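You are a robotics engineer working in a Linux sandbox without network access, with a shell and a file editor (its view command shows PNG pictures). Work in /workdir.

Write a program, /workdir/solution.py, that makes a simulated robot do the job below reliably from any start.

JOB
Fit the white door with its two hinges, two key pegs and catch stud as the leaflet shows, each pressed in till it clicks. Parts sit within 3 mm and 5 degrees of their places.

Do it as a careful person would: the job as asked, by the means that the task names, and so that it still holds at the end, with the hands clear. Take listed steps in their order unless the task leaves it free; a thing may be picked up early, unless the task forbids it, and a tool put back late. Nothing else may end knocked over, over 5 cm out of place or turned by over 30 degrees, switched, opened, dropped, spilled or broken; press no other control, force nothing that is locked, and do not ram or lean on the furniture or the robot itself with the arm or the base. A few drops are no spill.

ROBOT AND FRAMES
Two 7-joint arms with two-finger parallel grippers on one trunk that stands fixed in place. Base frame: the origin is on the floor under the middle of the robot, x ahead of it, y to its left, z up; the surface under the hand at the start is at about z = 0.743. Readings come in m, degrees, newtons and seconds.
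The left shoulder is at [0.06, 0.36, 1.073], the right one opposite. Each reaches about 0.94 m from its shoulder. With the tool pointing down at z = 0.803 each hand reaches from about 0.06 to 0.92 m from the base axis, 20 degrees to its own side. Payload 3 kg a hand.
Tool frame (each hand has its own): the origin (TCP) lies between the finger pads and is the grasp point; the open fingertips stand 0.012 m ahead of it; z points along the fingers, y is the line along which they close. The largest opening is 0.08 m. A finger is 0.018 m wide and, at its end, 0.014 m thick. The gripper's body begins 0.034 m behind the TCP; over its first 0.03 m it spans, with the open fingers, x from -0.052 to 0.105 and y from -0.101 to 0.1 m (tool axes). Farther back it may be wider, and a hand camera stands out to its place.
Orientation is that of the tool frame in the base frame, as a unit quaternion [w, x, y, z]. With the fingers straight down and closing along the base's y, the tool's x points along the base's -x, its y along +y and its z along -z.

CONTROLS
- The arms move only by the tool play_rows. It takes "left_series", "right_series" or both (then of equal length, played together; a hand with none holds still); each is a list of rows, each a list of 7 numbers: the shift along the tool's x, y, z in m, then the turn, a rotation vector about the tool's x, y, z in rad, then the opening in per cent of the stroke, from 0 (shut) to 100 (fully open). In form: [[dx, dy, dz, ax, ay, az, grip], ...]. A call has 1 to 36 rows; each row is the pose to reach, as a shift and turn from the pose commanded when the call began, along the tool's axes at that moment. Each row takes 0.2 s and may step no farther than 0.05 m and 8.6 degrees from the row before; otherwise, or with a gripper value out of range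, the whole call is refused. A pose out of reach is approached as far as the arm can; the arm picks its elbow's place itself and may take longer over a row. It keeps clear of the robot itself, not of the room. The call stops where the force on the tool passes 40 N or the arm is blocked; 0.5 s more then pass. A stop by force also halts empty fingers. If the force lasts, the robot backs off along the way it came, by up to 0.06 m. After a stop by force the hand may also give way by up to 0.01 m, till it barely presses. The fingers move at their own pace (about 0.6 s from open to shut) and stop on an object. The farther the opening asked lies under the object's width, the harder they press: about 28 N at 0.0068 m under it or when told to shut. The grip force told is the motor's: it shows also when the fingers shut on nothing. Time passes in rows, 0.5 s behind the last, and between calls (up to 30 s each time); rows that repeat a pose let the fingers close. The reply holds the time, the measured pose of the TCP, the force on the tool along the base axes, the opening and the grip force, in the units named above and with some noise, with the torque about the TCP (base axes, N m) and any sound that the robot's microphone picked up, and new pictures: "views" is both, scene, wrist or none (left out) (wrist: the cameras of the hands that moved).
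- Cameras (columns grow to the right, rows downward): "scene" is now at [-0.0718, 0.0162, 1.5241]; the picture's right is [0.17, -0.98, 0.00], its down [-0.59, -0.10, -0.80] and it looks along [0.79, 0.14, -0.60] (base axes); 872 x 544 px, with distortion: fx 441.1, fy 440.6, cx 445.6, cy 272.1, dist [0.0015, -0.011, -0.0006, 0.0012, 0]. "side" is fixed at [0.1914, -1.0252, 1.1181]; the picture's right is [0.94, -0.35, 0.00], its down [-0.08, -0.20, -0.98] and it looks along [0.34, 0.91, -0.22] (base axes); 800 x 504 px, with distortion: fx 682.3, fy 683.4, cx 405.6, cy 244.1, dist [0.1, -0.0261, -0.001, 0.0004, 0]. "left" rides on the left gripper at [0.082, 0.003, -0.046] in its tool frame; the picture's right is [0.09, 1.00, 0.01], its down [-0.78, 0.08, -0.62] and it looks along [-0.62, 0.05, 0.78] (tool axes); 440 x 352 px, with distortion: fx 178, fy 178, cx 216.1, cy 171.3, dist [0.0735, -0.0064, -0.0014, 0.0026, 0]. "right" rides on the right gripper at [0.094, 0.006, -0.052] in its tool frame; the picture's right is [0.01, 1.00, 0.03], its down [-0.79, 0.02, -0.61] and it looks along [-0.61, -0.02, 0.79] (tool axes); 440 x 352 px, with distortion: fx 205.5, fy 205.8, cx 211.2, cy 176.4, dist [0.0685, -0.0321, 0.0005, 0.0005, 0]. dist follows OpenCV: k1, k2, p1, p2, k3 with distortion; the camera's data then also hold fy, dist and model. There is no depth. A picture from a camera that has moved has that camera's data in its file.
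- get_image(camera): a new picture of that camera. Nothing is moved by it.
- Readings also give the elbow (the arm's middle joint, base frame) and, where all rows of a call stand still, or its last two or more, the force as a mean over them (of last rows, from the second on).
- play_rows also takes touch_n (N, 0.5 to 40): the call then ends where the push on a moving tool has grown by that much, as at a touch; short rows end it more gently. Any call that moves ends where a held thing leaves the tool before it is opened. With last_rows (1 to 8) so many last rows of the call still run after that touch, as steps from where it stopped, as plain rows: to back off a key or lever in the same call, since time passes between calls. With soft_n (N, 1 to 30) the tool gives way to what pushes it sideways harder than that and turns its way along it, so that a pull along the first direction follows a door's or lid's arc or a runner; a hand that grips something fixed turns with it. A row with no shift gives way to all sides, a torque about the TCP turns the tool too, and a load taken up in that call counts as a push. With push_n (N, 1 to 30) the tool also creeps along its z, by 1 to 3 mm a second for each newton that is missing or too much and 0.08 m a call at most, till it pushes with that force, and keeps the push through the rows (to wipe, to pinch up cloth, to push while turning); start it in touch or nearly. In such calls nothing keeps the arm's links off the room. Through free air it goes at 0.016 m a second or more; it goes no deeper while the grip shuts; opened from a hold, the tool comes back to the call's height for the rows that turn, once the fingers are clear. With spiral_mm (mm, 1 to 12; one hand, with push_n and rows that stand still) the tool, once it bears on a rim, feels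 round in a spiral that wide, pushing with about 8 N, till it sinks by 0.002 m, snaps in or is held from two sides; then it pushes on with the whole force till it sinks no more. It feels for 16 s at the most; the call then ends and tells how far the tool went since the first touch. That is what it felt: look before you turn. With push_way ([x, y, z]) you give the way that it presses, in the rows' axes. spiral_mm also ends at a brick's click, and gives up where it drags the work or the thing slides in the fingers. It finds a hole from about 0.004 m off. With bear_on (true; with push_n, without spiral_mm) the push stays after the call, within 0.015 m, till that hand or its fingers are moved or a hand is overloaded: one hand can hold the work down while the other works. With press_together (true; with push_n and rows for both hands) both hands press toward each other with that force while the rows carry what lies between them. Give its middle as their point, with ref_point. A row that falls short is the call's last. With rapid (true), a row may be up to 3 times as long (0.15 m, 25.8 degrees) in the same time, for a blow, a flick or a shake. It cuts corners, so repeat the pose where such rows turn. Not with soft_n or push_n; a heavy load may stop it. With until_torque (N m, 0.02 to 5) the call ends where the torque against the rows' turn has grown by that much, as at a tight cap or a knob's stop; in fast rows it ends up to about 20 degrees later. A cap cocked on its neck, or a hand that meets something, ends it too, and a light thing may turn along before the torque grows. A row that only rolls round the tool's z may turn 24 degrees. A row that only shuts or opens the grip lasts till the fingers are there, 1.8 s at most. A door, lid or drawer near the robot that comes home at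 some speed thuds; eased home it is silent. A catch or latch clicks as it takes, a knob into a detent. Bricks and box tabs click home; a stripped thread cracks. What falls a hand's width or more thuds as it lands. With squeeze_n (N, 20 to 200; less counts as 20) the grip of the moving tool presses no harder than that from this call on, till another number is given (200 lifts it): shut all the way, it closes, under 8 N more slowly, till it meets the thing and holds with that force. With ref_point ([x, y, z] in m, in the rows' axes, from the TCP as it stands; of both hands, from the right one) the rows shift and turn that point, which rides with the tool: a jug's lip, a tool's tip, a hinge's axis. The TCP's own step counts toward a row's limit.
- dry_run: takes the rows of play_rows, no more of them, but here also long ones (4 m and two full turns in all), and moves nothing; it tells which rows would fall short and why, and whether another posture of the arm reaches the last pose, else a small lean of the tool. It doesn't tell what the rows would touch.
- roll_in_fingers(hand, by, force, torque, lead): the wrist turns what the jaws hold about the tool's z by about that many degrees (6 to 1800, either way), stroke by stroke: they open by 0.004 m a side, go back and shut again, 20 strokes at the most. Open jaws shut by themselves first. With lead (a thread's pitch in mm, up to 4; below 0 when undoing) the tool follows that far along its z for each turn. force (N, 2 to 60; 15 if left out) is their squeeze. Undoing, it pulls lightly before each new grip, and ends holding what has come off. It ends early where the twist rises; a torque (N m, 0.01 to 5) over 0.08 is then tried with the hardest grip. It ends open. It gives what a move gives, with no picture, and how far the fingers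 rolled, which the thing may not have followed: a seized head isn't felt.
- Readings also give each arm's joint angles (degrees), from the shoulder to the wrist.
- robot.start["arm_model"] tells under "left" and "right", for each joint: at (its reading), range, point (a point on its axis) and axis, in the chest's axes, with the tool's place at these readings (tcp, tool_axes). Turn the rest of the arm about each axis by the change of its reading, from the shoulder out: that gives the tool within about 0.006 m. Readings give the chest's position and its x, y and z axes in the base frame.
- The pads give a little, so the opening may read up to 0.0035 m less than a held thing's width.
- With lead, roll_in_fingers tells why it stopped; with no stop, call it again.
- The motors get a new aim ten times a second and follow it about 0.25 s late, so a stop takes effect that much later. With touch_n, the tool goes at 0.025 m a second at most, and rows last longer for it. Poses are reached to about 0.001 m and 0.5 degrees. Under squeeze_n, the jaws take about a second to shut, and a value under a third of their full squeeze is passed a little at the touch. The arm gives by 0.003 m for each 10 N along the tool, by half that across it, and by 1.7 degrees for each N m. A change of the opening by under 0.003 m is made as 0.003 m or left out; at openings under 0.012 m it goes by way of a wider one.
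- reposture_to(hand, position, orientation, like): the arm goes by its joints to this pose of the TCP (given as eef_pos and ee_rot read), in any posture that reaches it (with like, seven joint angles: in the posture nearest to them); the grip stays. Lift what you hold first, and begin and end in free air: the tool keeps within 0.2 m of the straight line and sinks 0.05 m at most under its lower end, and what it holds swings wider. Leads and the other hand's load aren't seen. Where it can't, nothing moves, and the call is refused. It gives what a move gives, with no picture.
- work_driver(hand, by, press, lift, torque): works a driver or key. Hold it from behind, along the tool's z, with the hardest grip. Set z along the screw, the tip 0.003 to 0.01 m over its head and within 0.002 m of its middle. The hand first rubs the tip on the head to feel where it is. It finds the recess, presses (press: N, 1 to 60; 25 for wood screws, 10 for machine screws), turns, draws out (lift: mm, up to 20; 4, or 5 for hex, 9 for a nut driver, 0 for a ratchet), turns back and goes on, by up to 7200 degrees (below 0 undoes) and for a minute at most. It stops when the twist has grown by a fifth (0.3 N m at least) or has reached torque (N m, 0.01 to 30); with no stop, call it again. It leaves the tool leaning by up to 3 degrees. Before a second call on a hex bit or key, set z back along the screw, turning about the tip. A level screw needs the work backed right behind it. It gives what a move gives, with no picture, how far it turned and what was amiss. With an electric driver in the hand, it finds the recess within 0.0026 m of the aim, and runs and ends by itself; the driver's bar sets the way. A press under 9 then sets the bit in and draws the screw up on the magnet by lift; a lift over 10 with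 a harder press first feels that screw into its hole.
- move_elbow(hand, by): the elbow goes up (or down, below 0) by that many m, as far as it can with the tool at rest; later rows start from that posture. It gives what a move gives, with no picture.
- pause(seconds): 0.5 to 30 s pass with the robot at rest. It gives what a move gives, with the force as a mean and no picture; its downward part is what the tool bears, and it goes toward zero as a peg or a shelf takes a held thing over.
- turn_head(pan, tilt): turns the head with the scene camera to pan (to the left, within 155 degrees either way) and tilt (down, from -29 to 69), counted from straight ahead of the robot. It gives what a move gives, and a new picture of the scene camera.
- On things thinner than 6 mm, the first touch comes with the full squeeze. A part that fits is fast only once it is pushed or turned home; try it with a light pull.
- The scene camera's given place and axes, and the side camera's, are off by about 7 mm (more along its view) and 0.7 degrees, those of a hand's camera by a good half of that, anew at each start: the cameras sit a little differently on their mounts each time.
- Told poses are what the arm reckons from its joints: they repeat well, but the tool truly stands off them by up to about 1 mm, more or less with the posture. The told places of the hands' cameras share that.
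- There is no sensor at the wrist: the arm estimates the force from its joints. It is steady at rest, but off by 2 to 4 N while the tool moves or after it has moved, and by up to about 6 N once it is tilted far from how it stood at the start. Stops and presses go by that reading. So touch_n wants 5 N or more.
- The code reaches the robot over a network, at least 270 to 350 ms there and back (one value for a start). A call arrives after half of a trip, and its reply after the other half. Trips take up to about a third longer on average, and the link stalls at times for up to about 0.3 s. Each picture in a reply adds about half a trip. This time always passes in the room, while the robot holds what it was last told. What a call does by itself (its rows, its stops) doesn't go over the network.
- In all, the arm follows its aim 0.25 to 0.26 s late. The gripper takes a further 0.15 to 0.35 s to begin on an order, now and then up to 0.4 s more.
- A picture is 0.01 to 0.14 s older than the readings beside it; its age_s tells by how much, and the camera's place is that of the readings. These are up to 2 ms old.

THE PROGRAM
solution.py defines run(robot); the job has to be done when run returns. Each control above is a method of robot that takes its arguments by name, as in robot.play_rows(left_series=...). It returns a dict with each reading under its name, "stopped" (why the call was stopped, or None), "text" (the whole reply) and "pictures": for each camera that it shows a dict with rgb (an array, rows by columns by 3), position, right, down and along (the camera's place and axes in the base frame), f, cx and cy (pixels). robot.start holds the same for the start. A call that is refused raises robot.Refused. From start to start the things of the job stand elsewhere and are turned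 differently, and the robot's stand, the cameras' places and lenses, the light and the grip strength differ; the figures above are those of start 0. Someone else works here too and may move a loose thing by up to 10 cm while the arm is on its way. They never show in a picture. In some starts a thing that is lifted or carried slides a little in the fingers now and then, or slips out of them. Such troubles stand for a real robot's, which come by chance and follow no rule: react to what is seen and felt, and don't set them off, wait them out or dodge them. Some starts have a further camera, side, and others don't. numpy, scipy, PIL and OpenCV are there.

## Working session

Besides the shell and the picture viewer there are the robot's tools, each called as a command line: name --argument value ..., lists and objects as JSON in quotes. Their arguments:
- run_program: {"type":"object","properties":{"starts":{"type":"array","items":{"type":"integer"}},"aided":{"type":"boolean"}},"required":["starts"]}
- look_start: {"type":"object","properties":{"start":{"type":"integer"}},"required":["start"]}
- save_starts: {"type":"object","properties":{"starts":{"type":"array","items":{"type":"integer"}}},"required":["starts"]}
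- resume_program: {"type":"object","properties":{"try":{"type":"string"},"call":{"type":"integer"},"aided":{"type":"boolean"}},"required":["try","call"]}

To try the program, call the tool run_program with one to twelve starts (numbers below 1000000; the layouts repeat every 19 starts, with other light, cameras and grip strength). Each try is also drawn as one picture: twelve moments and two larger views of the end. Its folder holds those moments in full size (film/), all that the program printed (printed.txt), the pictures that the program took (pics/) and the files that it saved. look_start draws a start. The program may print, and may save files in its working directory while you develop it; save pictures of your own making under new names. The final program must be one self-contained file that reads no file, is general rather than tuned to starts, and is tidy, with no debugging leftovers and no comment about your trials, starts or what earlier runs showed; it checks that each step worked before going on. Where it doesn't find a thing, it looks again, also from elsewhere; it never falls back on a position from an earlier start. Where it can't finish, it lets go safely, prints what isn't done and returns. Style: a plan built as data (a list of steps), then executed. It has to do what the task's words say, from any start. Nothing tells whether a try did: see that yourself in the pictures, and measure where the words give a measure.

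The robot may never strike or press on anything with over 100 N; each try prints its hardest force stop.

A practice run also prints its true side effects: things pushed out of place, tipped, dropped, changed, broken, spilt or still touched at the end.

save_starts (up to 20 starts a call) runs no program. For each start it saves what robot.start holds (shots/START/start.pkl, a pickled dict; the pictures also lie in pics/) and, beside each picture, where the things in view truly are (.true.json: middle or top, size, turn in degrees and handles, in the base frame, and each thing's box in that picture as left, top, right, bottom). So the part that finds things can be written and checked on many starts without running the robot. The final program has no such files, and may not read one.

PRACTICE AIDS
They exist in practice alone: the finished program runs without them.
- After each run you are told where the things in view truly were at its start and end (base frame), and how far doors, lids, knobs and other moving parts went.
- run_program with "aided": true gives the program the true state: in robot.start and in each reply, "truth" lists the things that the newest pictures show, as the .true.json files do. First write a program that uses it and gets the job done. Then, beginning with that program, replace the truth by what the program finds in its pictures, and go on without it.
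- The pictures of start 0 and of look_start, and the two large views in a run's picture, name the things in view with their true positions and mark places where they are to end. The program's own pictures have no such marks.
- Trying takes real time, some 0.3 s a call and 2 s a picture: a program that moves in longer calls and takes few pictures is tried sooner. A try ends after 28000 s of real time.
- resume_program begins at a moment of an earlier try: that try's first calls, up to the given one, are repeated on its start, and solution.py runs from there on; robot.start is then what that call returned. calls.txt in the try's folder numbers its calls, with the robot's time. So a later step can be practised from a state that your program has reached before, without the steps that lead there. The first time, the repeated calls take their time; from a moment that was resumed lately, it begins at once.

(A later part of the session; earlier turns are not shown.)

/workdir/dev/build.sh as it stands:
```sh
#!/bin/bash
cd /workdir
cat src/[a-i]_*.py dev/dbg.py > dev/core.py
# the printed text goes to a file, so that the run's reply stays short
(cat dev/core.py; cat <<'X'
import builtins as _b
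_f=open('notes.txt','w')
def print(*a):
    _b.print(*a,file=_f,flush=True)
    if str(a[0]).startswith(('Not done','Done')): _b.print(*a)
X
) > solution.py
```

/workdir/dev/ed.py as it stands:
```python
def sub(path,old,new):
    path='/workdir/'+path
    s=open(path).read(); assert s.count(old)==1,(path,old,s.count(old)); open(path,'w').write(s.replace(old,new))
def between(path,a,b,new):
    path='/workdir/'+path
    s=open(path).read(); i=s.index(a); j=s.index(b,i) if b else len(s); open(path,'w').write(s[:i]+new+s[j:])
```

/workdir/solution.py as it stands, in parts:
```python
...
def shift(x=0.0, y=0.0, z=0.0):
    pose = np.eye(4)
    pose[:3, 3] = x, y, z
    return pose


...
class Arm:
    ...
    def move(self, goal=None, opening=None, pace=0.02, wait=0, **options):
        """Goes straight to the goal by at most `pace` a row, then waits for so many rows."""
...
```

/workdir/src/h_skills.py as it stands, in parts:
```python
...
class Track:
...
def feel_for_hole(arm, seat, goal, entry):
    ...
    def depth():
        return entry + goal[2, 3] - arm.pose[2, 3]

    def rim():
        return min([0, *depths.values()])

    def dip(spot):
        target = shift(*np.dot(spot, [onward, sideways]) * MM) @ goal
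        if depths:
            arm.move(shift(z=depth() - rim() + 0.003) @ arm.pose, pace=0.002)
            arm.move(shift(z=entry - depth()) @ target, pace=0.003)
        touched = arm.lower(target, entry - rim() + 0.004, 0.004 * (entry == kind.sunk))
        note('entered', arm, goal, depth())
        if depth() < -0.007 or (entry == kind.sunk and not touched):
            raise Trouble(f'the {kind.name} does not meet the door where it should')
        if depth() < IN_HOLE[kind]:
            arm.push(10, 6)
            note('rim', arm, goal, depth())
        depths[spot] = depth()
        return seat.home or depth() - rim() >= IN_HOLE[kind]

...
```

```bash
cd /workdir; cp -r src src_033; cat src/c_arm.py
```

```text
# ---------------------------------------------------------------- the arms

STROKE = 0.08
FINGERTIP = 12 * MM
PAD_MIDDLE = 3 * MM
FLOOR_GAP = 1.3 * MM
SNUG = 0.4 * MM
HOVER = 0.045
TOUCH = 7
HAND_BODY = [Box.spanning((-21, 21), (-102, 102), (-50, -34)),
             Box.spanning((-31, 31), (-104, 104), (-145, -50)),
             Box.spanning((-52, -25), (-17, 17), (-85, -47))]
HAND_CAMERA = [Box.spanning((-12, 12), (-13, 13), (-12, 12)).moved(shift(0.0935, 0, -0.0675) @ turn(Y, -35)),
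               Box.spanning((0, 60), (-6, 6), (-5, 5)).moved(shift(0.03, 0, -0.095) @ turn(Y, -22))]
HAND_SKIN = np.vstack([box.skin(0.016) for box in HAND_BODY + HAND_CAMERA])
HAND_SKIN = HAND_SKIN[np.min([box.distance(HAND_SKIN) for box in HAND_BODY], axis=0) > -MM]
DOWN = np.diag([-1.0, 1.0, -1.0, 1.0])
EASY_POSTURE = (15.0, 30.0, 0.0, 100.0, 0.0, 50.0, -45.0)
SWIVELS = (0.0, -30.0, 30.0, -60.0, 60.0)


def finger_boxes(opening):
    inner = opening / MM / 2
    return [box for s in (-1, 1) for box in (
        Box.spanning((-9, 9), (s * inner, s * (inner + 14)), (-7, 12)),
        Box.spanning((-10.5, 10.5), (s * (inner + 4), s * (inner + 20)), (-17, -7)),
        Box.spanning((-10.5, 10.5), (s * (inner + 2), s * (inner + 27)), (-34, -17)))]


FINGER_SKINS = [np.vstack([box.skin(0.011 if k else 0.005) for k, box in enumerate(finger)])
                for finger in (finger_boxes(0)[:3], finger_boxes(0)[3:])]


def attitude(yaw, tilt=0.0, lean=0.0):
    """Fingers down, turned by yaw; tilt swings them away from the camera, lean sideways."""
    return turn(Z, yaw) @ turn(X, lean) @ turn(Y, -tilt) @ DOWN


def from_above(pose):
    return [shift(z=HOVER) @ pose, pose]


@dataclass(eq=False)
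class Reach:
    """Tool poses to go through: freely to the first, then in straight lines; the fingers may close at the last."""
    cost: float
    way: list
    opening: float
    note: object = None
    closed: float = STROKE
    posture: np.ndarray = None


class Arm:
    """One arm: its kinematics, what it may bump into, and its moves, in the bench frame."""

    def __init__(self, cell, name):
        self.cell, self.name = cell, name
        start = cell.robot.start
        model = start['arm_model'][name]
        self.at, self.limits = np.array(model['at']), np.array(model['range']).T
        self.points, self.axes = np.array(model['point']), unit(np.array(model['axis']))
        self.spin = np.array([np.cross(np.eye(3), axis) for axis in self.axes])
        self.chest = shift(*start['chest position'])
        self.chest[:3, :3] = np.transpose(start['chest axes'])
        self.tool = shift(*model['tcp'])
        self.tool[:3, :3] = Rotation.from_matrix(np.transpose(model['tool_axes'])).as_matrix()
        self.side = 1 if name == 'left' else -1
        self.bench = np.eye(4)
        self.lens_fix = np.eye(4)
        self.opening = STROKE
        self.load, self.disturbed = None, None
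        self.white = None
        picture = start['pictures'].get(name) or cell.robot.get_image(camera=name)['pictures'][name]
        self.told_lens = inverse(self.pose) @ told_camera(picture)
        self.home = self.joints

    # readings

    def reading(self, key):
        return self.cell.state[f'{self.name}_{key}']

    @property
    def pose(self):
        pose = shift(*self.reading('eef_pos'))
        pose[:3, :3] = Rotation.from_quat(np.roll(self.reading('ee_rot'), -1)).as_matrix()
        return inverse(self.bench) @ pose

    @property
    def joints(self):
        return np.array(self.reading('joint angles'))

    @property
    def force(self):
        return self.bench[:3, :3].T @ self.reading('ft_force')

    @property
    def lens(self):
        return self.told_lens @ self.lens_fix

    @property
    def other(self):
        return self.cell.arms['right' if self.name == 'left' else 'left']

    @property
    def shoulder(self):
        return apply(inverse(self.bench) @ self.chest, self.points[0])

    # kinematics

    def chain(self, joints):
        """For each posture the tool's pose, and a point and the axis of each joint."""
        angles = np.radians(np.atleast_2d(joints) - self.at)[..., None, None]
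        turns = np.eye(3) + np.sin(angles) * self.spin + (1 - np.cos(angles)) * (self.spin @ self.spin)
        root = inverse(self.bench) @ self.chest
        count = len(angles)
        rotation, offset = np.tile(root[:3, :3], (count, 1, 1)), np.tile(root[:3, 3], (count, 1))
        points, axes = np.empty((2, count, 7, 3))
        for j in range(7):
            points[:, j], axes[:, j] = rotation @ self.points[j] + offset, rotation @ self.axes[j]
            rotation = rotation @ turns[:, j]
            offset = points[:, j] - rotation @ self.points[j]
        poses = np.tile(np.eye(4), (count, 1, 1))
        poses[:, :3, :3], poses[:, :3, 3] = rotation, offset
        return poses @ self.tool, points, axes

    def solve(self, goals, joints, rounds=12, swivel=None):
        """Postures for the goals and how far they keep from the joints' ends (below 0: no solution)."""
        joints = np.array(joints, float)
        low, high = self.limits[0] + 4, self.limits[1] - 4
        low[3] = 29
        for k in range(rounds + 1):
            poses, points, axes = self.chain(joints)
            miss = np.hstack([goals[:, :3, 3] - poses[:, :3, 3], 0.3 * rotvec(
                goals[:, :3, :3] @ poses[:, :3, :3].transpose(0, 2, 1))])
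            if k == rounds:
                break
            miss *= np.minimum(1, 0.15 / (length(miss) + 1e-9))[:, None]
            rates = np.concatenate([np.cross(axes, poses[:, None, :3, 3] - points), 0.3 * axes], 2)
            pull = np.zeros_like(joints)
            if swivel is not None and k < rounds - 4:
                pull[:, 2] = np.clip(0.5 * np.radians(swivel - joints[:, 2]), -0.3, 0.3)
                miss -= np.einsum('njk,nj->nk', rates, pull)
            gram = rates.transpose(0, 2, 1) @ rates + 2e-4 * np.eye(6)
            step = pull + (rates @ np.linalg.solve(gram, miss[..., None]))[..., 0]
            joints += np.degrees(step * np.minimum(1, 0.6 / (np.abs(step).max(1) + 1e-9))[:, None])
            if swivel is not None:
                middle = self.limits[:, 6].mean()
                joints[:, 6] = (joints[:, 6] - middle + 180) % 360 + middle - 180
            joints[:, :6] = np.clip(joints[:, :6], low[:6], high[:6])
        room = np.minimum(joints - low, high - joints).min(1)
        return joints, np.where(length(miss) < MM, room - 1, -1)

    # collisions

    def links(self, joints):
        """Spheres that cover the arm's links: centres (n, k, 3) and radii."""
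        poses, p, a = self.chain(joints)
        back = -poses[:, :3, 2]
        inward = -self.side * a[:, 5]
        bend = p[:, 5] + self.side * 0.384 * a[:, 4]
        spheres = [(p[:, 1] + s * (p[:, 2] - p[:, 1]), 0.07) for s in (0.4, 0.6, 0.8)]
        spheres += [(p[:, 3] + s * a[:, 3], 0.068) for s in (-0.055, 0, 0.055)]
        spheres += [(bend + s * (p[:, 5] - bend), 0.065) for s in (0.2, 0.4)]
        spheres += [(bend + s * (p[:, 5] - bend) + out * inward, 0.052)
                    for s, out in ((0.55, 0.05), (0.7, 0.075), (0.85, 0.08), (1, 0.08), (1, 0.03), (1, -0.005))]
        spheres += [(poses[:, :3, 3] + s * back, 0.052) for s in (0.14, 0.19, 0.245)]
        spheres += [((poses[:, :3, 3] + 0.207 * back + p[:, 5]) / 2, 0.055)]
        return np.stack([c for c, _ in spheres], 1), np.array([r for _, r in spheres]), poses

    def bulk(self, joints):
        """The links' spheres with coarse ones for the hand."""
        centres, radii, poses = self.links(joints)
        hand = [[0, y, -0.075] for y in (-0.07, -0.025, 0.025, 0.07)] + [[0, y, -0.01] for y in (-0.04, 0, 0.04)]
        hand = apply(poses, np.vstack([hand, HAND_CAMERA[0].pose[:3, 3]]))
        return np.concatenate([centres, hand], 1), np.r_[radii, [0.055] * 4, [0.028] * 4]

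    def screens(self, margin):
        return [box.grown(margin).moved(self.pose) for box in HAND_BODY + finger_boxes(self.reading('width'))]

    @staticmethod
    def finger_room(poses, openings, boxes):
        spread = poses[:, None, :3, 1] * np.reshape(openings, (-1, 1, 1)) / 2
        return np.minimum(*(clearance(apply(poses, skin) + side * spread, boxes)
                            for side, skin in zip((-1, 1), FINGER_SKINS)))

    @staticmethod
    def hand_room(poses, openings, boxes):
        """Clearance of the fingers and of the hand's body at each pose."""
        return Arm.finger_room(poses, openings, boxes), clearance(apply(poses, HAND_SKIN), boxes, cap=0.03)

    def link_room(self, joints, boxes):
        """Clearance of the links from the boxes and of the whole arm from the other one."""
        centres, radii = self.bulk(joints)
        others, other_radii = self.other.bulk(self.other.joints if self.other.load else self.other.home)
        apart = (length(centres[:, :, None] - others[0]) - radii[:, None] - other_radii).min((1, 2))
        return np.minimum(clearance(centres[:, :-8], boxes, radii[:-8]), apart - 0.015)

    def rate(self, reaches, boxes, margin):
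        """Those of the reaches that are feasible, each with its best posture and with its awkwardness added."""
        ways = np.array([reach.way for reach in reaches])
        wrists = ways[..., :3, 3] - 0.207 * ways[..., :3, 2]
        chosen = np.flatnonzero((length(wrists - self.shoulder).max(1) < 0.81) & (wrists[..., 2].min(1) > 0.07))
        if not len(chosen):
            return []
        openings = np.repeat([reaches[k].opening for k in chosen], ways.shape[1])
        fingers, body = (room.reshape(len(chosen), -1).min(1)
                         for room in self.hand_room(ways[chosen].reshape(-1, 4, 4), openings, boxes))
        clear = (fingers >= margin) & (body >= max(margin, 0.004))
        closed = np.array([reaches[k].closed for k in chosen])
        closing = clear & (closed < STROKE)
        clear[closing] = self.finger_room(ways[chosen[closing], -1], closed[closing], boxes) >= margin
        chosen, cramped = chosen[clear], 60 * np.maximum(0, 0.02 - body[clear])
        if not len(chosen):
            return []
        swivels, ways = np.tile(SWIVELS, len(chosen)), np.repeat(ways[chosen], len(SWIVELS), axis=0)
        postures, room = self.solve(ways[:, 0], np.tile(EASY_POSTURE, (len(ways), 1)), 32, swivels)
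        joints, free = postures, self.link_room(postures, boxes)
        for k in range(1, ways.shape[1]):
            joints, more = self.solve(ways[:, k], joints, 8)
            room, free = np.minimum(room, more), np.minimum(free, self.link_room(joints, boxes))
        costs = 0.05 * np.maximum(0, 25 - room) + 40 * np.maximum(0, 0.045 - free) + 0.006 * np.abs(swivels)
        costs = np.where((room < 0) | (free < 0.012), np.inf, costs).reshape(len(chosen), -1) + cramped[:, None]
        return [replace(reaches[k], cost=reaches[k].cost + row.min(), posture=some[row.argmin()])
                for k, row, some in zip(chosen, costs, postures.reshape(len(chosen), -1, 7)) if row.min() < np.inf]

    def feasible(self, reaches, boxes, margin, enough=None):
        """The feasible reaches, the best first; all of them, or so many as are enough."""
        reaches, found = sorted(reaches, key=lambda reach: reach.cost), []
        for first in range(0, len(reaches), 120):
            if len(found) == enough and reaches[first].cost + 0.5 > found[-1].cost:
                break
            found += self.rate(reaches[first:first + 120], boxes, margin)
            found = sorted(found, key=lambda reach: reach.cost)[:enough]
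        return found

    def choose(self, reaches, boxes, margin):
        """The best of the reaches from the present posture."""
        found = self.feasible(reaches, boxes, margin, 5)
        if not found:
            raise Trouble(f'the {self.name} hand cannot get there')
        return min(found, key=self.effort)

    def effort(self, reach):
        return reach.cost + 0.003 * length(reach.posture - self.joints)

    def way_is_free(self, stops, boxes, growth):
        """Whether the joints can go straight from posture to posture, keeping a load near its line.

        Where there is little room at the way's ends, it has to grow by `growth` of the distance from them.
        """
        legs = [np.linspace(a, b, int(np.abs(b - a).max() / 2) + 3) for a, b in zip(stops, stops[1:])]
        joints = np.vstack(legs)
        poses = self.chain(joints)[0]
        track = poses[:, :3, 3]
        gone = np.r_[0, np.cumsum(length(np.diff(track, axis=0)))]

        def enough(room, wanted, growth):
            near_ends = np.minimum(room[0] + growth * gone, room[-1] + growth * (gone[-1] - gone))
            return (room >= np.minimum(wanted, near_ends - 0.003)).all()

        if self.load:
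            for leg in np.split(track, np.cumsum([len(leg) for leg in legs])[:-1]):
                if length(leg - np.linspace(leg[0], leg[-1], len(leg))).max() > 0.04:
                    return False
            if not enough(clearance(apply(poses, self.load.skin()), boxes), 0.025, growth):
                return False
        return (enough(self.link_room(joints, boxes), 0.015, 0)
                and all(enough(room, 0.018, growth) for room in self.hand_room(poses, self.reading('width'), boxes)))

    def route(self, end, boxes):
        """Postures that lead to the given one through free air, as low as may be."""
        start = self.joints
        if self.way_is_free([start, end], boxes, 0.1):
            return [end]
        first, last = self.chain([start, end])[0][:, :3, 3]
        for (growth, swivel), height, back in itertools.product(((0.1, None), (0, None), (0, 0), (0, -30), (0, 30)),
                                                                (0, 0.03, 0.06, 0.1, 0.16, 0.26), (0, 0.06, 0.14)):
            for shares in ([0.5], [0.15, 0.5, 0.85], [0, 0.25, 0.5, 0.75, 1]):
                between = start + np.outer(shares, end - start)
                poses = self.chain(between)[0]
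                detour = -back, -0.6 * back * (self.side > 0), height
                poses[:, :3, 3] = first + np.outer(shares, last - first) + detour
                if self.load:
                    poses[:, 0, 3] = np.maximum(poses[:, 0, 3], TABLE_FRONT + 0.08)
                vias, room = self.solve(poses, between, 16, swivel)
                if room.min() >= 0 and self.way_is_free([start, *vias, end], boxes, growth):
                    return [*vias, end]
        raise Trouble(f'there is no free way for the {self.name} arm')

    # moves

    def call(self, control, **arguments):
        state = self.cell.call(control, **arguments)
        if self.load and ('left the tool' in (state['stopped'] or '') or self.reading('width') < 0.003):
            name, self.load = self.load.kind.name, None
            raise Trouble(f'the {name} has slipped out of the fingers')
        return state

    def swing(self, joints, splits=2):
        """Goes by the joints to the posture, in shorter legs where the robot finds no way."""
        goal = self.chain(joints)[0][0]
        pose = self.bench @ goal
        try:
            self.call('reposture_to', hand=self.name, position=pose[:3, 3].tolist(), like=joints.tolist(),
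                      orientation=np.roll(Rotation.from_matrix(pose[:3, :3]).as_quat(), 1).tolist())
        except self.cell.robot.Refused:
            if splits:
                self.swing((self.joints + joints) / 2, splits - 1)
                self.swing(joints, splits - 1)
            else:
                self.move(goal, touch_n=2 * TOUCH)
        if gap(self.pose, goal)[0] > 0.01:
            raise Trouble(f'the {self.name} arm did not get through: {self.cell.state["stopped"]}')

    def travel(self, posture):
        """Goes through free air to the posture; the other arm, if it is idle, makes room first."""
        if not self.other.load and posture is not self.home:
            self.other.park()
        for joints in self.route(posture, self.cell.obstacles()):
            self.swing(joints)

    def park(self):
        if np.abs(self.joints - self.home).max() > 10:
            self.travel(self.home)

    def move(self, goal=None, opening=None, pace=0.02, wait=0, **options):
        """Goes straight to the goal by at most `pace` a row, then waits for so many rows."""
        if opening is not None:
            self.opening = float(np.clip(opening, 0, STROKE))
        step = np.eye(4) if goal is None else inverse(self.pose) @ goal
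        whole = np.r_[step[:3, 3], rotvec(step)]
        count = min(36 - wait, int(max(length(whole[:3]) / pace, length(whole[3:]) / 0.1)) + 1)
        rows = [[*(whole * min(1, (k + 1) / count)).tolist(), 100 * self.opening / STROKE]
                for k in range(count + wait)]
        return self.call('play_rows', **{f'{self.name}_series': rows}, **options)

    def can_spread(self, pose, *openings):
        """Whether the fingers are free at that pose from one opening to the other."""
        room = self.finger_room(np.tile(pose, (9, 1, 1)), np.linspace(*openings, 9), self.cell.obstacles())
        return room.min() > 0.004

    def spread(self, opening):
        """Sets the empty fingers to that opening, high enough for them to be free."""
        width = self.reading('width')
        if abs(opening - width) > 0.002:
            rise = 0
            while rise < 0.11 and not self.can_spread(shift(z=rise) @ self.pose, width, opening):
                rise += 0.02
            if rise:
                self.move(shift(z=rise) @ self.pose, pace=0.008)
            self.move(opening=opening)

    def shut(self, width):
        """Shuts the fingers on a thing of that width, in small steps till they bear on it."""
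        steps = [*np.arange(self.opening - 0.0035, width - 0.004, -0.0035), 0, 0, 0]
        self.opening = 0.0
        return self.call('play_rows', **{f'{self.name}_series': [[0] * 6 + [100 * s / STROKE] for s in steps]})

    def push(self, force, rows):
        """Pushes down with that force; a slant makes up for how the arm gives, away from its shoulder."""
        inward = (self.shoulder - self.pose[:3, 3]) * (1, 1, 0)
        way = self.pose[:3, :3].T @ unit(0.25 * unit(inward) - Z)
        self.move(wait=rows - 1, push_n=force, push_way=way.tolist())

    def lower(self, goal, early, beyond):
        """Feels its way down to the goal, slowly from `early` above it to `beyond` it; tells whether it touched."""
        if self.pose[2, 3] > goal[2, 3] + early:
            if self.move(shift(z=early) @ goal, pace=0.004, touch_n=TOUCH)['stopped']:
                return True
        return bool(self.move(shift(z=-beyond) @ goal, pace=MM, touch_n=TOUCH - 1)['stopped'])

    def snap(self, margin=0.0015):
        picture = self.move(wait=1, views='wrist')['pictures'][self.name]
        screens = self.screens(margin) + self.other.screens(0.005) + [box.moved(self.other.pose) for box in HAND_CAMERA]
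        return View(picture, inverse(self.bench) @ told_camera(picture) @ self.lens_fix, screens)

    def look(self, target, distance, yaw=0.0, tilt=0.0, offset=10.0):
        """Takes a picture of the target, from as near to the wished attitude as is feasible.

        The target shows `offset` degrees above the picture's middle, away from the fingers.
        """
        reaches = []
        aim = self.lens[:3, :3] @ turn(X, offset)[:3, 2]
        for more, swing, tip, lean in itertools.product((1, 1.2, 1.5), range(-180, 180, 15),
                                                        (-15, 0, 12, 25, 40), (-25, 0, 25)):
            pose = shift(*target) @ attitude(yaw + swing, tilt + tip, lean) @ shift(
                *-(self.lens[:3, 3] + aim * distance * more))
            cost = abs(swing) / 20 + abs(tip) / 12 + abs(lean) / 15 + 6 * (more - 1)
            reaches.append(Reach(cost, [pose], self.reading('width')))
        eyes = np.array([apply(reach.way[0], self.lens[:3, 3]) for reach in reaches])
        for box in self.cell.obstacles():
            if box.distance(target) > 0.025:
                for k in np.flatnonzero(box.grown(0.008).hides(target, eyes)):
                    reaches[k].cost += 5
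        self.travel(self.choose(reaches, self.cell.obstacles(), 0.02).posture)
        return self.snap()
```

```bash
cd /workdir; cat src/f_cell.py src/i_main.py; ls runs | tail -8; grep -E "bias|entered|rim|push|inserted" runs/033_start3002/notes.txt | cut -c1-150 | head -80
```

```text
# ---------------------------------------------------------------- the work cell

class Cell:
    """The robot's latest readings and what is known about the things on the bench."""

    def __init__(self, robot):
        self.robot, self.state = robot, robot.start
        self.arms = {name: Arm(self, name) for name in ('right', 'left')}
        self.leaflet = LEAFLET.grown(np.array([0.02, 0.15, 0])).moved(shift(0.16))
        self.unseen = [WORK_AREA]
        self.loose, self.fitted, self.mishaps = [], [], []
        self.seats, self.entered, self.seat_at_work = {}, set(), None
        self.surveys = 0

    @property
    def clock(self):
        return self.state['clock']

    def call(self, control, **arguments):
        """Works a control, and listens for a part that clicks home or one that comes loose."""
        self.state = getattr(self.robot, control)(**arguments)
        if re.search(r'heard:.*pop', self.state['text']):
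            for seat in self.seats.values():
                seat.home = False
        if re.search(r'heard:.*(snap|click)', self.state['text']) and self.seat_at_work:
            self.seat_at_work.home = True
        return self.state

    def covers(self):
        """What stays put and may hide a loose part."""
        return [*RAILS, *JIG, self.leaflet, *(box for part in self.fitted for box in part.boxes())]

    def fixtures(self):
        return [TABLE, PANELS, *ROOM, *self.covers()]

    def obstacles(self, without=None):
        parts = [box for part in self.loose + self.fitted if part is not without for box in part.boxes()]
        return [TABLE, PANELS, *RAILS, *JIG, *ROOM, self.leaflet, *self.unseen, *parts]

    def options(self, reaches, part):
        """Pairs of an arm and a reach that are feasible for working on the part, the best first."""
        found = [(arm, reach) for arm in self.arms.values()
                 for reach in arm.feasible(reaches, self.obstacles(part), SNUG, 5)]
        return sorted(found, key=lambda pair: pair[0].effort(pair[1]))

    def best_arm(self, reaches, part):
        for option in self.options(reaches, part):
            return option
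        raise Trouble(f'neither hand gets at the {part.kind.name}')

    def study(self, arm, view):
        read_cues(view, arm.white, self.covers()[len(RAILS):])
        return view


def place_bench(cell, bench):
    """Has both arms reckon in that frame, if there is one."""
    if bench is not None:
        for arm in cell.arms.values():
            arm.bench = bench
    return bench is not None


def find_door(cell):
    """Takes the arms out of the head's view and finds the door roughly."""
    for arm in cell.arms.values():
        arm.move(shift(0.36, 0.35 * arm.side - 0.05, 1.1) @ DOWN, pace=0.04)
        arm.home = arm.joints
    pan = cell.state['head pan, tilt'][0]
    for swing, tilt in ((0, 42), (-15, 36), (15, 48)):
        picture = cell.call('turn_head', pan=pan + swing, tilt=tilt)['pictures']['scene']
        if place_bench(cell, spot_door(picture, [turn(X, pitch) for pitch in np.linspace(-3, 3, 9)])):
            return
    raise Trouble('the door is not to be seen')


def check_door(cell):
    """Finds the door again with a hand's camera, from high above."""
    for arm, distance in itertools.product(cell.arms.values(), (0.33, 0.4)):
        picture = arm.look(np.array([-0.02, 0, DOOR_TOP]), distance, 0, -10).picture
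        if place_bench(cell, spot_door(picture, [shift(z=depth) for depth in np.linspace(-0.024, 0.024, 7)])):
            return
    raise Trouble('the door is not where the head has seen it')


def measure_door(cell, name):
    """Measures the door, and how the camera sits, with one hand: by the holes and by a touch."""
    arm = cell.arms[name]
    sights = [(0, 0, 0.3, 0, -10), (-0.03, 0, 0.17, 0, -10), (0.03, 0.05, 0.22, -70, 0),
              (-0.03, 0, 0.17, -150, 0), (-0.02, 0, 0.18, 60, 0), (0.06, 0.07, 0.2, 0, 10)]
    views = []
    for swing in (0, 25):
        views += [arm.look(np.array([x, y * arm.side, DOOR_TOP]), distance, yaw * arm.side + swing, tilt)
                  for x, y, distance, yaw, tilt in sights]
        bench, _, count, misfit = calibrate(views, arm.bench)
        if count >= 20 and misfit < 0.5:
            break
    else:
        raise Trouble(f"the {name} camera does not make out the door's holes")
    arm.bench, arm.white = bench, door_white(views)
    arm.move(opening=0)
    spots = [shift(x, y * arm.side, DOOR_TOP + FINGERTIP) @ DOWN for x, y in ((-0.1, 0.06), (-0.1, 0.15))]
    reach = arm.choose([Reach(k, from_above(spot), 0) for k, spot in enumerate(spots)], ROOM, 0)
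    arm.travel(reach.posture)
    if not arm.lower(reach.way[1], 0.007, 0.007):
        raise Trouble('the door is not felt where it is seen')
    arm.move(wait=6, push_n=TOUCH)
    rise = arm.pose[2, 3] - reach.way[1][2, 3]
    arm.move(reach.way[0])
    arm.move(opening=STROKE)
    if abs(rise) < 0.005:
        arm.bench, arm.lens_fix = calibrate(views, bench @ shift(z=rise), height_doubt=0.15)[:2]
    if arm.other.white is None:
        arm.other.bench = arm.bench
    note('measured', name, count, misfit, rise, arm.bench[:3, 3])


def survey(cell):
    """Looks the whole bench over for the fittings that are still loose, each time from somewhat elsewhere."""
    sights = [(-0.06, 0.06, 0, -15), (0.12, 0.08, 0, 0), (0, 0.3, -50, -15),
              (-0.08, 0.3, 0, -15), (0.1, 0.3, 0, -15), (0, 0.3, 50, -15)]
    swing, outward = ((0, 0), (20, -0.03), (-20, 0.06))[cell.surveys % 3]
    cell.surveys += 1
    views = {}
    for arm in sorted(cell.arms.values(), key=lambda arm: arm.pose[2, 3]):
        arm.spread(STROKE)
        views[arm] = [arm.look(np.array([x, (y + outward) * arm.side, 0]), 0.26, yaw * arm.side + swing, tilt)
                      for x, y, yaw, tilt in sights]
    cell.leaflet = LEAFLET.moved(find_leaflet([view for some in views.values() for view in some]))
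    every = [cell.study(arm, view) for arm, some in views.items() for view in some]
    found = [part for part in find_parts(every, list(COUNTS), (-0.21, 0.3), (-0.48, 0.5), cell.covers(), 4)
             if cell.leaflet.distance(part.middle) > 0.025 or part.score > CLEAR_SCORE]
    for seat in cell.entered.difference(cell.fitted):
        standing = fit_part(nearest_views(every, seat), seat, cell.covers(), (1, 1, 5, 5, 5, 1))
        rivals = [part for part in found if part.kind is seat.kind and overlap(part, seat)
                  and (part.score > standing.score or (part.kind, part.rest) == (HINGE, STANDING))]
        note('standing', standing, rivals)
        if standing.score > FAIR_SCORE and not rivals:
            cell.fitted.append(seat)
    found = [part for part in found if not any(overlap(part, seat) for seat in cell.fitted)]
    cell.loose = []
    for kind, count in COUNTS.items():
        missing = count - sum(part.kind is kind for part in cell.fitted)
        cell.loose += [part for part in found if part.kind is kind][:missing]
    cell.unseen = []
    note('views', views, cell)
    note('survey', found[:9])


# ---------------------------------------------------------------- the plan

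PLAN = [
    ('find the door', find_door),
    ('look at the door from above', check_door),
    ('measure the door with the right hand', measure_door, 'right'),
    ('measure the door with the left hand', measure_door, 'left'),
    ('find the fittings', survey),
    ('fit the catch stud', fit, STUD, STUD_HOLE),
    ('fit the far key peg', fit, PEG, PEG_HOLES[0]),
    ('fit the near key peg', fit, PEG, PEG_HOLES[1]),
    ('fit the right hinge', fit, HINGE, CUP_HOLES[0]),
    ('fit the left hinge', fit, HINGE, CUP_HOLES[1]),
    ('make sure that all is home', secure),
    ('take the hands away', withdraw),
]
ATTEMPTS = 8


def attempt(cell, title, action, arguments):
    """Does one step, beginning it anew after trouble; tells whether it got done."""
    for again in range(ATTEMPTS):
        try:
            if again:
                let_go(cell)
            action(cell, *arguments)
            return True
        except (Trouble, cell.robot.Refused, np.linalg.LinAlgError, cv2.error) as trouble:
            print(f'{title}: {trouble}')
    return False


def run(robot):
    cell = Cell(robot)
    for k, (title, action, *arguments) in enumerate(PLAN):
        if not attempt(cell, title, action, arguments):
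            attempt(cell, 'take the hands away', withdraw, [])
            print('Not done:', ', '.join(step[0] for step in PLAN[k:] if step[1] is not withdraw))
            return
    print('Done: all five fittings have clicked home.')
032_start3006
032_start3007
032_start3008
032_start3009
033_start3002
033_start3008
033_start3010
033_start3011
  86 bias 3.7
  89 entered r [-0.1 -0.1  5.6] 0.0004211 F [-2. -1.  0.] w 0.0148 stopped in row 8 (right hand): touch
  90 rim r [-0.9  0.1  5.4] 0.0006211 F [-0. -4. 11.] w 0.0148 
  93 entered r [2.1 0.6 5.6] 0.0004211 F [-2. -3. -2.] w 0.0148 stopped in row 5 (right hand): touch
  94 rim r [2.  0.4 5.5] 0.0005211 F [-0. -2. 10.] w 0.0148 
  97 entered r [-2.5 -1.5  5.8] 0.0002211 F [-2. -2. -1.] w 0.0148 stopped in row 5 (right hand): touch
  98 rim r [-3.4 -1.6  5.7] 0.0003211 F [ 1. -2. 10.] w 0.0148 
 101 entered r [ 4.8 -0.5  0.1] 0.005921 F [-5. -1. -0.] w 0.0148 
 101 inserted r [ 4.8 -0.5  0.1] F [-5. -1. -0.] w 0.0148 
 109 push l 12 F [-0.  2. 13.] w 0.0 
 110 push l 18 F [-1.  1. 18.] w 0.0 
 111 push l 24 F [-1.  3. 25.] w 0.0 heard: snap
 194 bias -3.7
 197 entered l [-0.5  0.3 13.1] -0.001141 F [-1. -0.  1.] w 0.0119 stopped in row 7 (left hand): touch
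 198 rim l [-0.6  0.3 13.1] -0.001141 F [-3.  0. 12.] w 0.0119 
 201 entered l [-0.1 -1.9 12.7] -0.0007407 F [-0. -0.  0.] w 0.0119 stopped in row 5 (left hand): touch
 202 rim l [-1.  -1.5  6.7] 0.005259 F [ 2. -3.  8.] w 0.0119 
 203 push l 12 F [ 3. -4. 10.] w 0.0119 
 204 push l 18 F [ 6. -5. 12.] w 0.0119 heard: snap
 205 inserted l [-1.8 -1.   1.2] F [ 3. -3.  5.] w 0.0119 
 241 bias 5
 244 entered r [-0.  -0.3 11.5] 0.0004908 F [-1.  1.  0.] w 0.0122 stopped in row 9 (right hand): touch
 245 rim r [-0.2 -0.5 11.4] 0.0005908 F [ 1. -0. 11.] w 0.0122 
 248 entered r [ 2.1  0.6 11.5] 0.0004908 F [-2. -1.  0.] w 0.0122 stopped in row 5 (right hand): touch
 249 rim r [ 1.2 -0.3 11.3] 0.0006908 F [ 1. -1. 10.] w 0.0122 
 252 entered r [-2.  -1.7 11.3] 0.0006908 F [ 1. -0.  0.] w 0.0122 stopped in row 5 (right hand): touch
 253 rim r [-2.9 -1.3 11.2] 0.0007908 F [ 1. -2. 10.] w 0.0122 
 256 entered r [ 2.7  0.1 11.4] 0.0005908 F [ 0. -1. -2.] w 0.0122 stopped in row 5 (right hand): touch
 257 rim r [ 2.5 -0.2 11.3] 0.0006908 F [ 2. -1.  9.] w 0.0122 
 260 entered r [-5.2 -1.6 11.3] 0.0006908 F [-1.  0. -1.] w 0.0122 stopped in row 5 (right hand): touch
 261 rim r [-5.4 -1.9 11.2] 0.0007908 F [ 1. -1. 10.] w 0.0122 
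 264 entered r [-0.1  2.7 11.3] 0.0006908 F [-1. -1.  1.] w 0.0122 stopped in row 6 (right hand): touch
 265 rim r [-0.3  2.6 11.2] 0.0007908 F [-3. -2. 10.] w 0.0122 
 268 entered r [-0.4 -1.1 11.1] 0.0008908 F [-2. -0. -0.] w 0.0122 stopped in row 6 (right hand): touch
 269 rim r [-0.7 -1.6 11.1] 0.0008908 F [-3.  2. 10.] w 0.0122 
 272 entered r [-1.2 -0.8 11.2] 0.0007908 F [-1. -0.  0.] w 0.0122 stopped in row 4 (right hand): touch
 273 rim r [-1.6 -0.8 11.2] 0.0007908 F [1. 0. 9.] w 0.0122 
 276 entered r [-2.1 -1.6 11.4] 0.0005908 F [-1.  0.  0.] w 0.0122 stopped in row 3 (right hand): touch
 277 rim r [-2.5 -1.8 11.3] 0.0006908 F [-1.  1. 11.] w 0.0122 
 280 entered r [5.5 1.1 5.3] 0.006691 F [-2.  1. -3.] w 0.0122 stopped in row 5 (right hand): touch
 281 push r 12 F [-1. -0. 12.] w 0.0122 
 282 push r 18 F [ 0.  2. 18.] w 0.0122 heard: snap
 283 inserted r [ 5.4  0.8 -0.8] F [-0.  3.  4.] w 0.0122 
 332 bias -4
 335 entered l [ 0.6 -0.3 11.5] -1.396e-05 F [-2.  0.  2.] w 0.018 stopped in row 8 (left hand): touch
 336 rim l [-0.2  0.  11.6] -0.000114 F [ 0. -1.  9.] w 0.018 
 339 entered l [ 0.9  0.3 11.3] 0.000186 F [-3. -1.  1.] w 0.018 stopped in row 5 (left hand): touch
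 340 rim l [ 0.8  0.3 11.4] 8.604e-05 F [-3. -1. 10.] w 0.018 
 343 entered l [-3.1  0.7 11.4] 8.604e-05 F [-1. -1.  1.] w 0.018 stopped in row 5 (left hand): touch
 344 rim l [-3.5  1.1 11.5] -1.396e-05 F [ 1. -3. 10.] w 0.018 
 347 entered l [ 4.1  0.4 10.4] 0.001086 F [-2.  0.  2.] w 0.018 stopped in row 5 (left hand): touch
 348 rim l [ 3.9  0.4 10.5] 0.000986 F [-0.  0. 10.] w 0.018 
 351 entered l [-4.9  0.7 11.1] 0.000386 F [-0. -0. -0.] w 0.018 stopped in row 5 (left hand): touch
 352 rim l [-5.7  1.5 11.2] 0.000286 F [ 1. -2.  9.] w 0.018 
 355 entered l [-0.6 -2.  11. ] 0.000486 F [-2.  1.  1.] w 0.018 stopped in row 5 (left hand): touch
 356 rim l [-1.  -1.4 11. ] 0.000486 F [ 1.  1. 10.] w 0.018 
 359 entered l [-0.5  1.5 11. ] 0.000486 F [-1. -1.  0.] w 0.018 stopped in row 5 (left hand): touch
 360 rim l [-1.1  1.8 11.3] 0.000186 F [ 0. -3.  9.] w 0.018 
 363 entered l [-1.5 -0.8 11.2] 0.000286 F [-1. -0.  1.] w 0.018 stopped in row 6 (left hand): touch
 364 rim l [-1.9 -0.6 11.2] 0.000286 F [ 1. -0.  9.] w 0.018 
 367 entered l [-2.9  1.5 11.2] 0.000286 F [-1. -1.  1.] w 0.018 stopped in row 7 (left hand): touch
 368 rim l [-2.9  2.  11.4] 8.604e-05 F [-0. -2.  9.] w 0.018 
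 371 entered l [ 7.1  1.2 11. ] 0.000486 F [-2. -0.  1.] w 0.018 stopped in row 6 (left hand): touch
 372 rim l [ 6.7  1.3 10.3] 0.001186 F [ 0. -2.  9.] w 0.018 
 420 bias 6
 423 entered l [-0.  -0.4 11.4] 0.0001367 F [-1.  1.  1.] w 0.018 stopped in row 12 (left hand): touch
 424 rim l [-0.7 -0.3 11.4] 0.0001367 F [-2. -0.  9.] w 0.018 
 427 entered l [ 1.1  0.6 11.8] -0.0002633 F [-2.  0.  1.] w 0.018 stopped in row 4 (left hand): touch
 428 rim l [ 0.6  0.9 11.6] -6.325e-05 F [-1.  0. 10.] w 0.018 
 431 entered l [-3.3  0.9 11.4] 0.0001367 F [-1. -1.  0.] w 0.018 stopped in row 5 (left hand): touch
 432 rim l [-4.3  1.5 11.5] 3.675e-05 F [ 1. -1.  9.] w 0.018 
 435 entered l [ 2.8 -0.1  9.6] 0.001937 F [-1. -0. -1.] w 0.018 stopped in row 6 (left hand): touch
 436 rim l [1.5 0.7 3.6] 0.007937 F [ 1. -3.  5.] w 0.018 
 437 push l 12 F [ 0. -2. 11.] w 0.018 
 438 push l 18 F [ 1. -2. 17.] w 0.018 
 439 push l 24 F [-11.   1.  25.] w 0.018 heard: snap
 440 inserted l [-2.6 -0.2 -0.2] F [-15.   2.   8.] w 0.018 
 505 entered l [0.4 0.1 1.6] 0.009888 F [-1.  0. -0.] w 0.018 stopped in row 19 (left hand): touch
 506 push l 12 F [-1. -1. 12.] w 0.018 
 507 push l 18 F [ 1. -1. 17.] w 0.018 heard: snap
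```

```bash
cd /workdir/dev; cat > /tmp/e1.py <<'X'
from ed import *
sub('../src/h_skills.py', """            arm.move(shift(z=depth() - rim() + 0.003) @ arm.pose, pace=0.002)
            arm.move(shift(z=entry - depth()) @ target, pace=0.003)
""", """            arm.move(shift(z=depth() - rim() + 0.009) @ arm.pose, pace=0.003)
            arm.move(shift(z=entry - depth()) @ target, pace=0.003)
""")
X
PYTHONPATH=.:$PYTHONPATH python /tmp/e1.py; cd ..; dev/build.sh; grep -n "0.009) @" solution.py
```

```text
Traceback (most recent call last):
  File "/tmp/e1.py", line 2, in <module>
    sub('../src/h_skills.py', """            arm.move(shift(z=depth() - rim() + 0.003) @ arm.pose, pace=0.002)
    ~~~^^^^^^^^^^^^^^^^^^^^^^^^^^^^^^^^^^^^^^^^^^^^^^^^^^^^^^^^^^^^^^^^^^^^^^^^^^^^^^^^^^^^^^^^^^^^^^^^^^^^^^^
  File "/workdir/dev/ed.py", line 3, in sub
    s=open(path).read(); assert s.count(old)==1,(path,old,s.count(old)); open(path,'w').write(s.replace(old,new))
      ~~~~^^^^^^
FileNotFoundError: [Errno 2] No such file or directory: '/workdir/../src/h_skills.py'
```

run_program --starts '[3002,3010]' --aided true

```text
start 3002: the program ran to its end; ended at 698 s after 323 calls; force stops 0; side effects: kd stud is still touched; picture: runs/034_start3002/film.png
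truly, at the start (base frame, m): catch stud middle [0.71, -0.262, 0.751], turned 93.0 degrees; key peg middle [0.674, -0.165, 0.752], turned 175.0 degrees; key peg middle [0.656, -0.123, 0.752], turned 103.0 degrees; cup hinge middle [0.561, 0.511, 0.753], turned 144.0 degrees; cup hinge middle [0.752, 0.445, 0.753], turned 130.0 degrees; key cupboard door middle [0.729, 0.145, 0.752], turned -80.0 degrees
truly, at the end (base frame, m): catch stud middle [0.638, 0.121, 0.862], turned 174.0 degrees; key peg middle [0.674, -0.165, 0.752], turned 175.0 degrees; key peg middle [0.656, -0.123, 0.752], turned 103.0 degrees; cup hinge middle [0.561, 0.511, 0.753], turned 144.0 degrees; cup hinge middle [0.752, 0.445, 0.753], turned 130.0 degrees; key cupboard door middle [0.73, 0.145, 0.752], turned -80.0 degrees; fittings leaflet middle [1.007, 0.109, 0.876], turned -85.0 degrees
Not done: fit the catch stud, fit the far key peg, fit the near key peg, fit the right hinge, fit the left hinge, make sure that all is home

start 3010: the program ran to its end; ended at 913 s after 389 calls; force stops 0; side effects: none; picture: runs/034_start3010/film.png
truly, at the start (base frame, m): catch stud middle [0.608, -0.313, 0.755], turned 137.0 degrees; key peg middle [0.753, -0.25, 0.756], turned -126.0 degrees; key peg middle [0.699, -0.344, 0.756], turned -9.0 degrees; cup hinge middle [0.69, 0.321, 0.756], turned -54.0 degrees; cup hinge middle [0.821, 0.291, 0.756], turned 123.0 degrees; key cupboard door middle [0.753, 0.001, 0.756], turned -96.0 degrees; fittings leaflet middle [1.051, 0.082, 0.879], turned -105.0 degrees
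truly, at the end (base frame, m): catch stud middle [0.652, 0.011, 0.772], turned 174.0 degrees; key peg middle [0.718, 0.004, 0.779], turned 174.0 degrees; key peg middle [0.788, -0.003, 0.779], turned 115.0 degrees; cup hinge middle [0.842, -0.139, 0.797], turned -96.0 degrees; cup hinge middle [0.869, 0.119, 0.797], turned -96.0 degrees
Done: all five fittings have clicked home.
```

```bash
cd /workdir; cut -c1-190 runs/034_start3002/notes.txt | head -170
```

```text
  24 measured right 41 0.1521 0.0005275 [0.7288 0.1447 0.7432]
  44 measured left 37 0.1754 0.0001961 [0.7288 0.1439 0.7429]
  69 survey inge0(72,292,-149)0.73 peg0(-107,-296,84)0.72 inge0(-105,389,-136)0.70 peg0(-117,-252,12)0.70 stud0(-87,-398,-146)0.66
  69 plan r:w16z20a50/0->stud0(-102,0,0)
  71 hole right [0.4 0. ]
  73 look r stud0(-88,-398,-147)0.71 d[ 0.  -0.2 -0.3] r[-0.5  0.  -0. ] true[-0.2 -0.3  0. ] dtilt 0 w 0.0796
  76 hover r stud0(-87,-398,-146)0.76 d[0.  0.1 0.3] r[ 0.4 -0.   0. ] true[-0.2 -0.1  0.3] dtilt 0 w 0.0436
  80 shut r 0.016 193.6 F [-1.  0. -0.] w 0.0148 
  86 held r stud0(-95,1,-180)0.31 d[-6.6 -0.8  1.6] r[-0. -0.  0.] true[-0.3 -0.2  0.2] dtilt 3 w 0.0144
  86 bias 3.7
  89 entered r [-0.2  0.1  5.9] 0.0001395 F [-2. -3. -0.] w 0.0144 stopped in row 9 (right hand): touch
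  90 rim r [-0.3  0.1  5.8] 0.0002395 F [-1. -3. 11.] w 0.0144 
  93 entered r [0.9 0.2 5.8] 0.0002395 F [-2. -3. -1.] w 0.0144 stopped in row 5 (right hand): touch
  94 rim r [ 0.3 -0.2  5.8] 0.0002395 F [ 0. -2. 11.] w 0.0144 
  97 entered r [-2.9 -1.2  6.1] -6.051e-05 F [-2. -1. -0.] w 0.0144 stopped in row 5 (right hand): touch
  98 rim r [-3.3 -1.4  6. ] 3.949e-05 F [ 0. -0. 10.] w 0.0144 
 101 entered r [ 3.2 -0.2  5.5] 0.0005395 F [-3. -2. -1.] w 0.0144 stopped in row 4 (right hand): touch
 102 rim r [ 3.  -0.5  5.4] 0.0006395 F [-0. -2. 10.] w 0.0144 
 105 entered r [-5.3 -1.9  6.1] -6.051e-05 F [-1. -1.  0.] w 0.0144 stopped in row 5 (right hand): touch
 106 rim r [-5.7 -2.3  5.9] 0.0001395 F [ 4. -2. 10.] w 0.0144 
 109 entered r [0.3 1.6 5.5] 0.0005395 F [-3. -2. -1.] w 0.0144 stopped in row 5 (right hand): touch
 110 rim r [0.1 1.  5.4] 0.0006395 F [-1. -3. 11.] w 0.0144 
 113 entered r [-0.6 -1.5  5.5] 0.0005395 F [-2. -1. -1.] w 0.0144 stopped in row 4 (right hand): touch
 114 rim r [-0.8 -1.6  5.4] 0.0006395 F [-1. -1. 10.] w 0.0144 
 117 entered r [-2.1 -1.2  5.3] 0.0007395 F [-1. -2. -0.] w 0.0144 stopped in row 3 (right hand): touch
 118 rim r [-2.3 -1.1  5.2] 0.0008395 F [ 1. -2. 10.] w 0.0144 
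 121 entered r [-2.4 -2.   5.3] 0.0007395 F [-2. -2.  1.] w 0.0144 stopped in row 5 (right hand): touch
 122 rim r [-2.8 -2.2  5.2] 0.0008395 F [ 1. -2. 11.] w 0.0144 
 125 entered r [ 7.2 -0.6  3.3] 0.002739 F [-0. -2.  1.] w 0.0144 stopped in row 4 (right hand): touch
 126 push r 12 F [ 2. -2. 12.] w 0.0144 
 127 push r 18 F [ 1. -3. 18.] w 0.0144 
 128 push r 24 F [ 3. -2. 23.] w 0.0144 
 129 inserted r [ 7.2 -0.7  2.9] F [ 0. -3.  5.] w 0.0144 
 136 top l [ 0.1  0.9 -4.5] F [-0. -0.  0.] w 0.0 
fit the catch stud: the catch stud has not clicked home
 165 survey peg0(-107,-296,85)0.72 peg0(-117,-252,13)0.71 inge0(72,292,-149)0.69 inge0(-105,389,-136)0.69 stud0(-122,-3,177)0.48
 165 plan l:w16z20a40/0->stud0(-102,0,0)
 172 look l stud0(-122,-3,176)0.58 d[0.  0.1 0.2] r[-0.5  0.   0. ] true[ 0.1 -0.5  1.2] dtilt -1 w 0.0799
 175 hover l stud0(-122,-3,177)0.71 d[ 0.  -0.1  0.3] r[ 0.3 -0.  -0. ] true[ 0.1 -0.6  1. ] dtilt -1 w 0.0439
 179 shut l 0.016 398.5 F [-0. -1.  2.] w 0.0148 
 185 held l stud0(-102,-1,-165)0.33 d[ 0.1 -0.2  0.3] r[ 0.  0. -0.] true[-0.6 -0.5  0.8] dtilt 1 w 0.0148
 185 bias -3.7
 188 entered l [-0.5 -0.2  6.6] -0.0006168 F [-1.  0.  2.] w 0.0144 stopped in row 7 (left hand): touch
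 189 rim l [-0.5 -0.3  6.5] -0.0005168 F [ 0.  1. 10.] w 0.0144 
 192 entered l [2.3 0.9 6.8] -0.0008168 F [-1.  0. -0.] w 0.0144 stopped in row 5 (left hand): touch
 193 rim l [2.1 1.5 6.5] -0.0005168 F [ 0. -1.  8.] w 0.0144 
 196 entered l [-2.6 -0.6  6.7] -0.0007168 F [-1.  0.  0.] w 0.0144 stopped in row 3 (left hand): touch
 197 rim l [-2.6 -0.6  6.7] -0.0007168 F [ 0. -1.  9.] w 0.0144 
 200 entered l [5.1 2.1 5.6] 0.0003832 F [-2.  0.  2.] w 0.0144 stopped in row 5 (left hand): touch
 201 rim l [3.4 0.9 1.4] 0.004583 F [-5.  1. 11.] w 0.0144 
 202 inserted l [3.4 0.9 1.4] F [-4.  0.  6.] w 0.0144 
 211 top l [ 0.  -0.6  3.3] F [-0.  0.  2.] w 0.0 stopped in row 14 (left hand): touch
 212 push l 12 F [-0.  1. 12.] w 0.0 
 213 push l 18 F [ 2.  3. 18.] w 0.0 
 214 push l 24 F [-5. -2. 26.] w 0.0 
 215 top l [-3.   0.1 -6.5] F [-3. -3.  6.] w 0.0 
fit the catch stud: the catch stud has not clicked home
 243 standing stud0(-102,1,-0)0.12 
 243 survey inge0(-104,389,-136)0.75 inge0(72,292,-149)0.74 peg0(-107,-296,85)0.72 peg0(-117,-252,12)0.68 stud0(-64,-45,-159)0.62 stud0(46,299,158)0.26
 243 plan l:w7z-1a45/0->stud0(-35,-89,-0) r:w16z20a60/0->stud0(-102,0,0)
 246 look l stud0(-64,-45,-160)0.71 d[0.  0.2 0.1] r[-1.1  0.   0.1] true[-0.1 -0.2  0.3] dtilt 3 w 0.0799
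 249 hover l stud0(-64,-45,-160)0.76 d[0.  0.  0.1] r[ 0.1  0.  -0. ] true[-0.1 -0.4  0.2] dtilt 3 w 0.0349
 253 shut l 0.0067 566.3 F [ 0. -0.  2.] w 0.0065 
 260 down l [ 0.4 -0.4 -1.9] F [-1. -1.  0.] w 0.0065 stopped in row 13 (left hand): touch
 266 hole right [0.9 0.8]
 268 look r stud0(-36,-89,-0)0.63 d[0.  0.2 0.9] r[-0.1  0.  -0. ] true[-0.2 -0.   0.4] dtilt 0 w 0.0796
 271 hover r stud0(-37,-89,-0)0.44 d[0.  0.1 0.8] r[ 0.1 -0.   0. ] true[-0.2 -0.2 -0.5] dtilt 0 w 0.0436
 275 shut r 0.016 618.3 F [-2. -1.  1.] w 0.0144 
 281 held r stud0(-101,0,150)0.65 d[-0.5  0.5 -4.7] r[-0. -0. -0.] true[-1.  -0.   0.2] dtilt -0 w 0.0144
 281 bias 5
 284 entered r [0.5 0.1 6.5] -8.888e-05 F [-3. -3. -1.] w 0.0144 stopped in row 9 (right hand): touch
 285 rim r [ 0.2 -0.   6.5] -8.888e-05 F [-2. -3. 11.] w 0.0144 
 288 entered r [ 0.4 -0.8  6.4] 1.112e-05 F [-3. -1.  2.] w 0.0144 stopped in row 5 (right hand): touch
 289 rim r [-0.3 -1.6  6.5] -8.888e-05 F [-3. -1. 10.] w 0.0144 
 292 entered r [-3.7 -0.7  6.4] 1.112e-05 F [-3. -1. -1.] w 0.0144 stopped in row 5 (right hand): touch
 293 rim r [-3.7 -1.1  6.3] 0.0001111 F [ 1. -1. 10.] w 0.0144 
 296 entered r [ 3.2 -2.7  6.3] 0.0001111 F [-3. -1.  0.] w 0.0144 stopped in row 4 (right hand): touch
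 297 rim r [ 2.6 -2.9  6.2] 0.0002111 F [-3. -1. 10.] w 0.0144 
 300 entered r [-4.1  0.6  6.3] 0.0001111 F [-3. -3. -0.] w 0.0144 stopped in row 4 (right hand): touch
 301 rim r [-5.1  0.8  6.2] 0.0002111 F [-0. -2. 11.] w 0.0144 
 304 entered r [-1.1 -2.2  6.4] 1.112e-05 F [-4. -1. -1.] w 0.0144 stopped in row 3 (right hand): touch
 305 rim r [-1.6 -2.2  6.3] 0.0001111 F [-4. -1. 11.] w 0.0144 
 308 entered r [ 1.1 -0.2  6.3] 0.0001111 F [-4. -3. -2.] w 0.0144 stopped in row 4 (right hand): touch
 309 rim r [ 0.4 -0.6  6.2] 0.0002111 F [-2. -2. 12.] w 0.0144 
 312 entered r [-3.1 -1.8  6.3] 0.0001111 F [-1. -2. -1.] w 0.0144 stopped in row 4 (right hand): touch
 313 rim r [-3.2 -1.9  6.3] 0.0001111 F [-1. -3. 11.] w 0.0144 
 316 entered r [-1.3  1.3  6.3] 0.0001111 F [-3. -0. -2.] w 0.0144 stopped in row 3 (right hand): touch
 317 rim r [-1.7  1.   6.3] 0.0001111 F [-1. -1. 10.] w 0.0144 
 320 entered r [ 4.8 -3.5  6.3] 0.0001111 F [-3. -2. -2.] w 0.0144 stopped in row 5 (right hand): touch
 321 rim r [ 4.1 -3.9  6.3] 0.0001111 F [-1. -2. 11.] w 0.0144 
fit the catch stud: the catch stud does not go into its hole
fit the catch stud: the right hand cannot get there
fit the catch stud: the right hand cannot get there
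fit the catch stud: the right hand cannot get there
fit the catch stud: the right hand cannot get there
fit the catch stud: the right hand cannot get there
take the hands away: the right hand cannot get there
take the hands away: the right hand cannot get there
take the hands away: the right hand cannot get there
take the hands away: the right hand cannot get there
take the hands away: the right hand cannot get there
take the hands away: the right hand cannot get there
take the hands away: the right hand cannot get there
take the hands away: the right hand cannot get there
Not done: fit the catch stud, fit the far key peg, fit the near key peg, fit the right hinge, fit the left hinge, make sure that all is home
cpu 74
```

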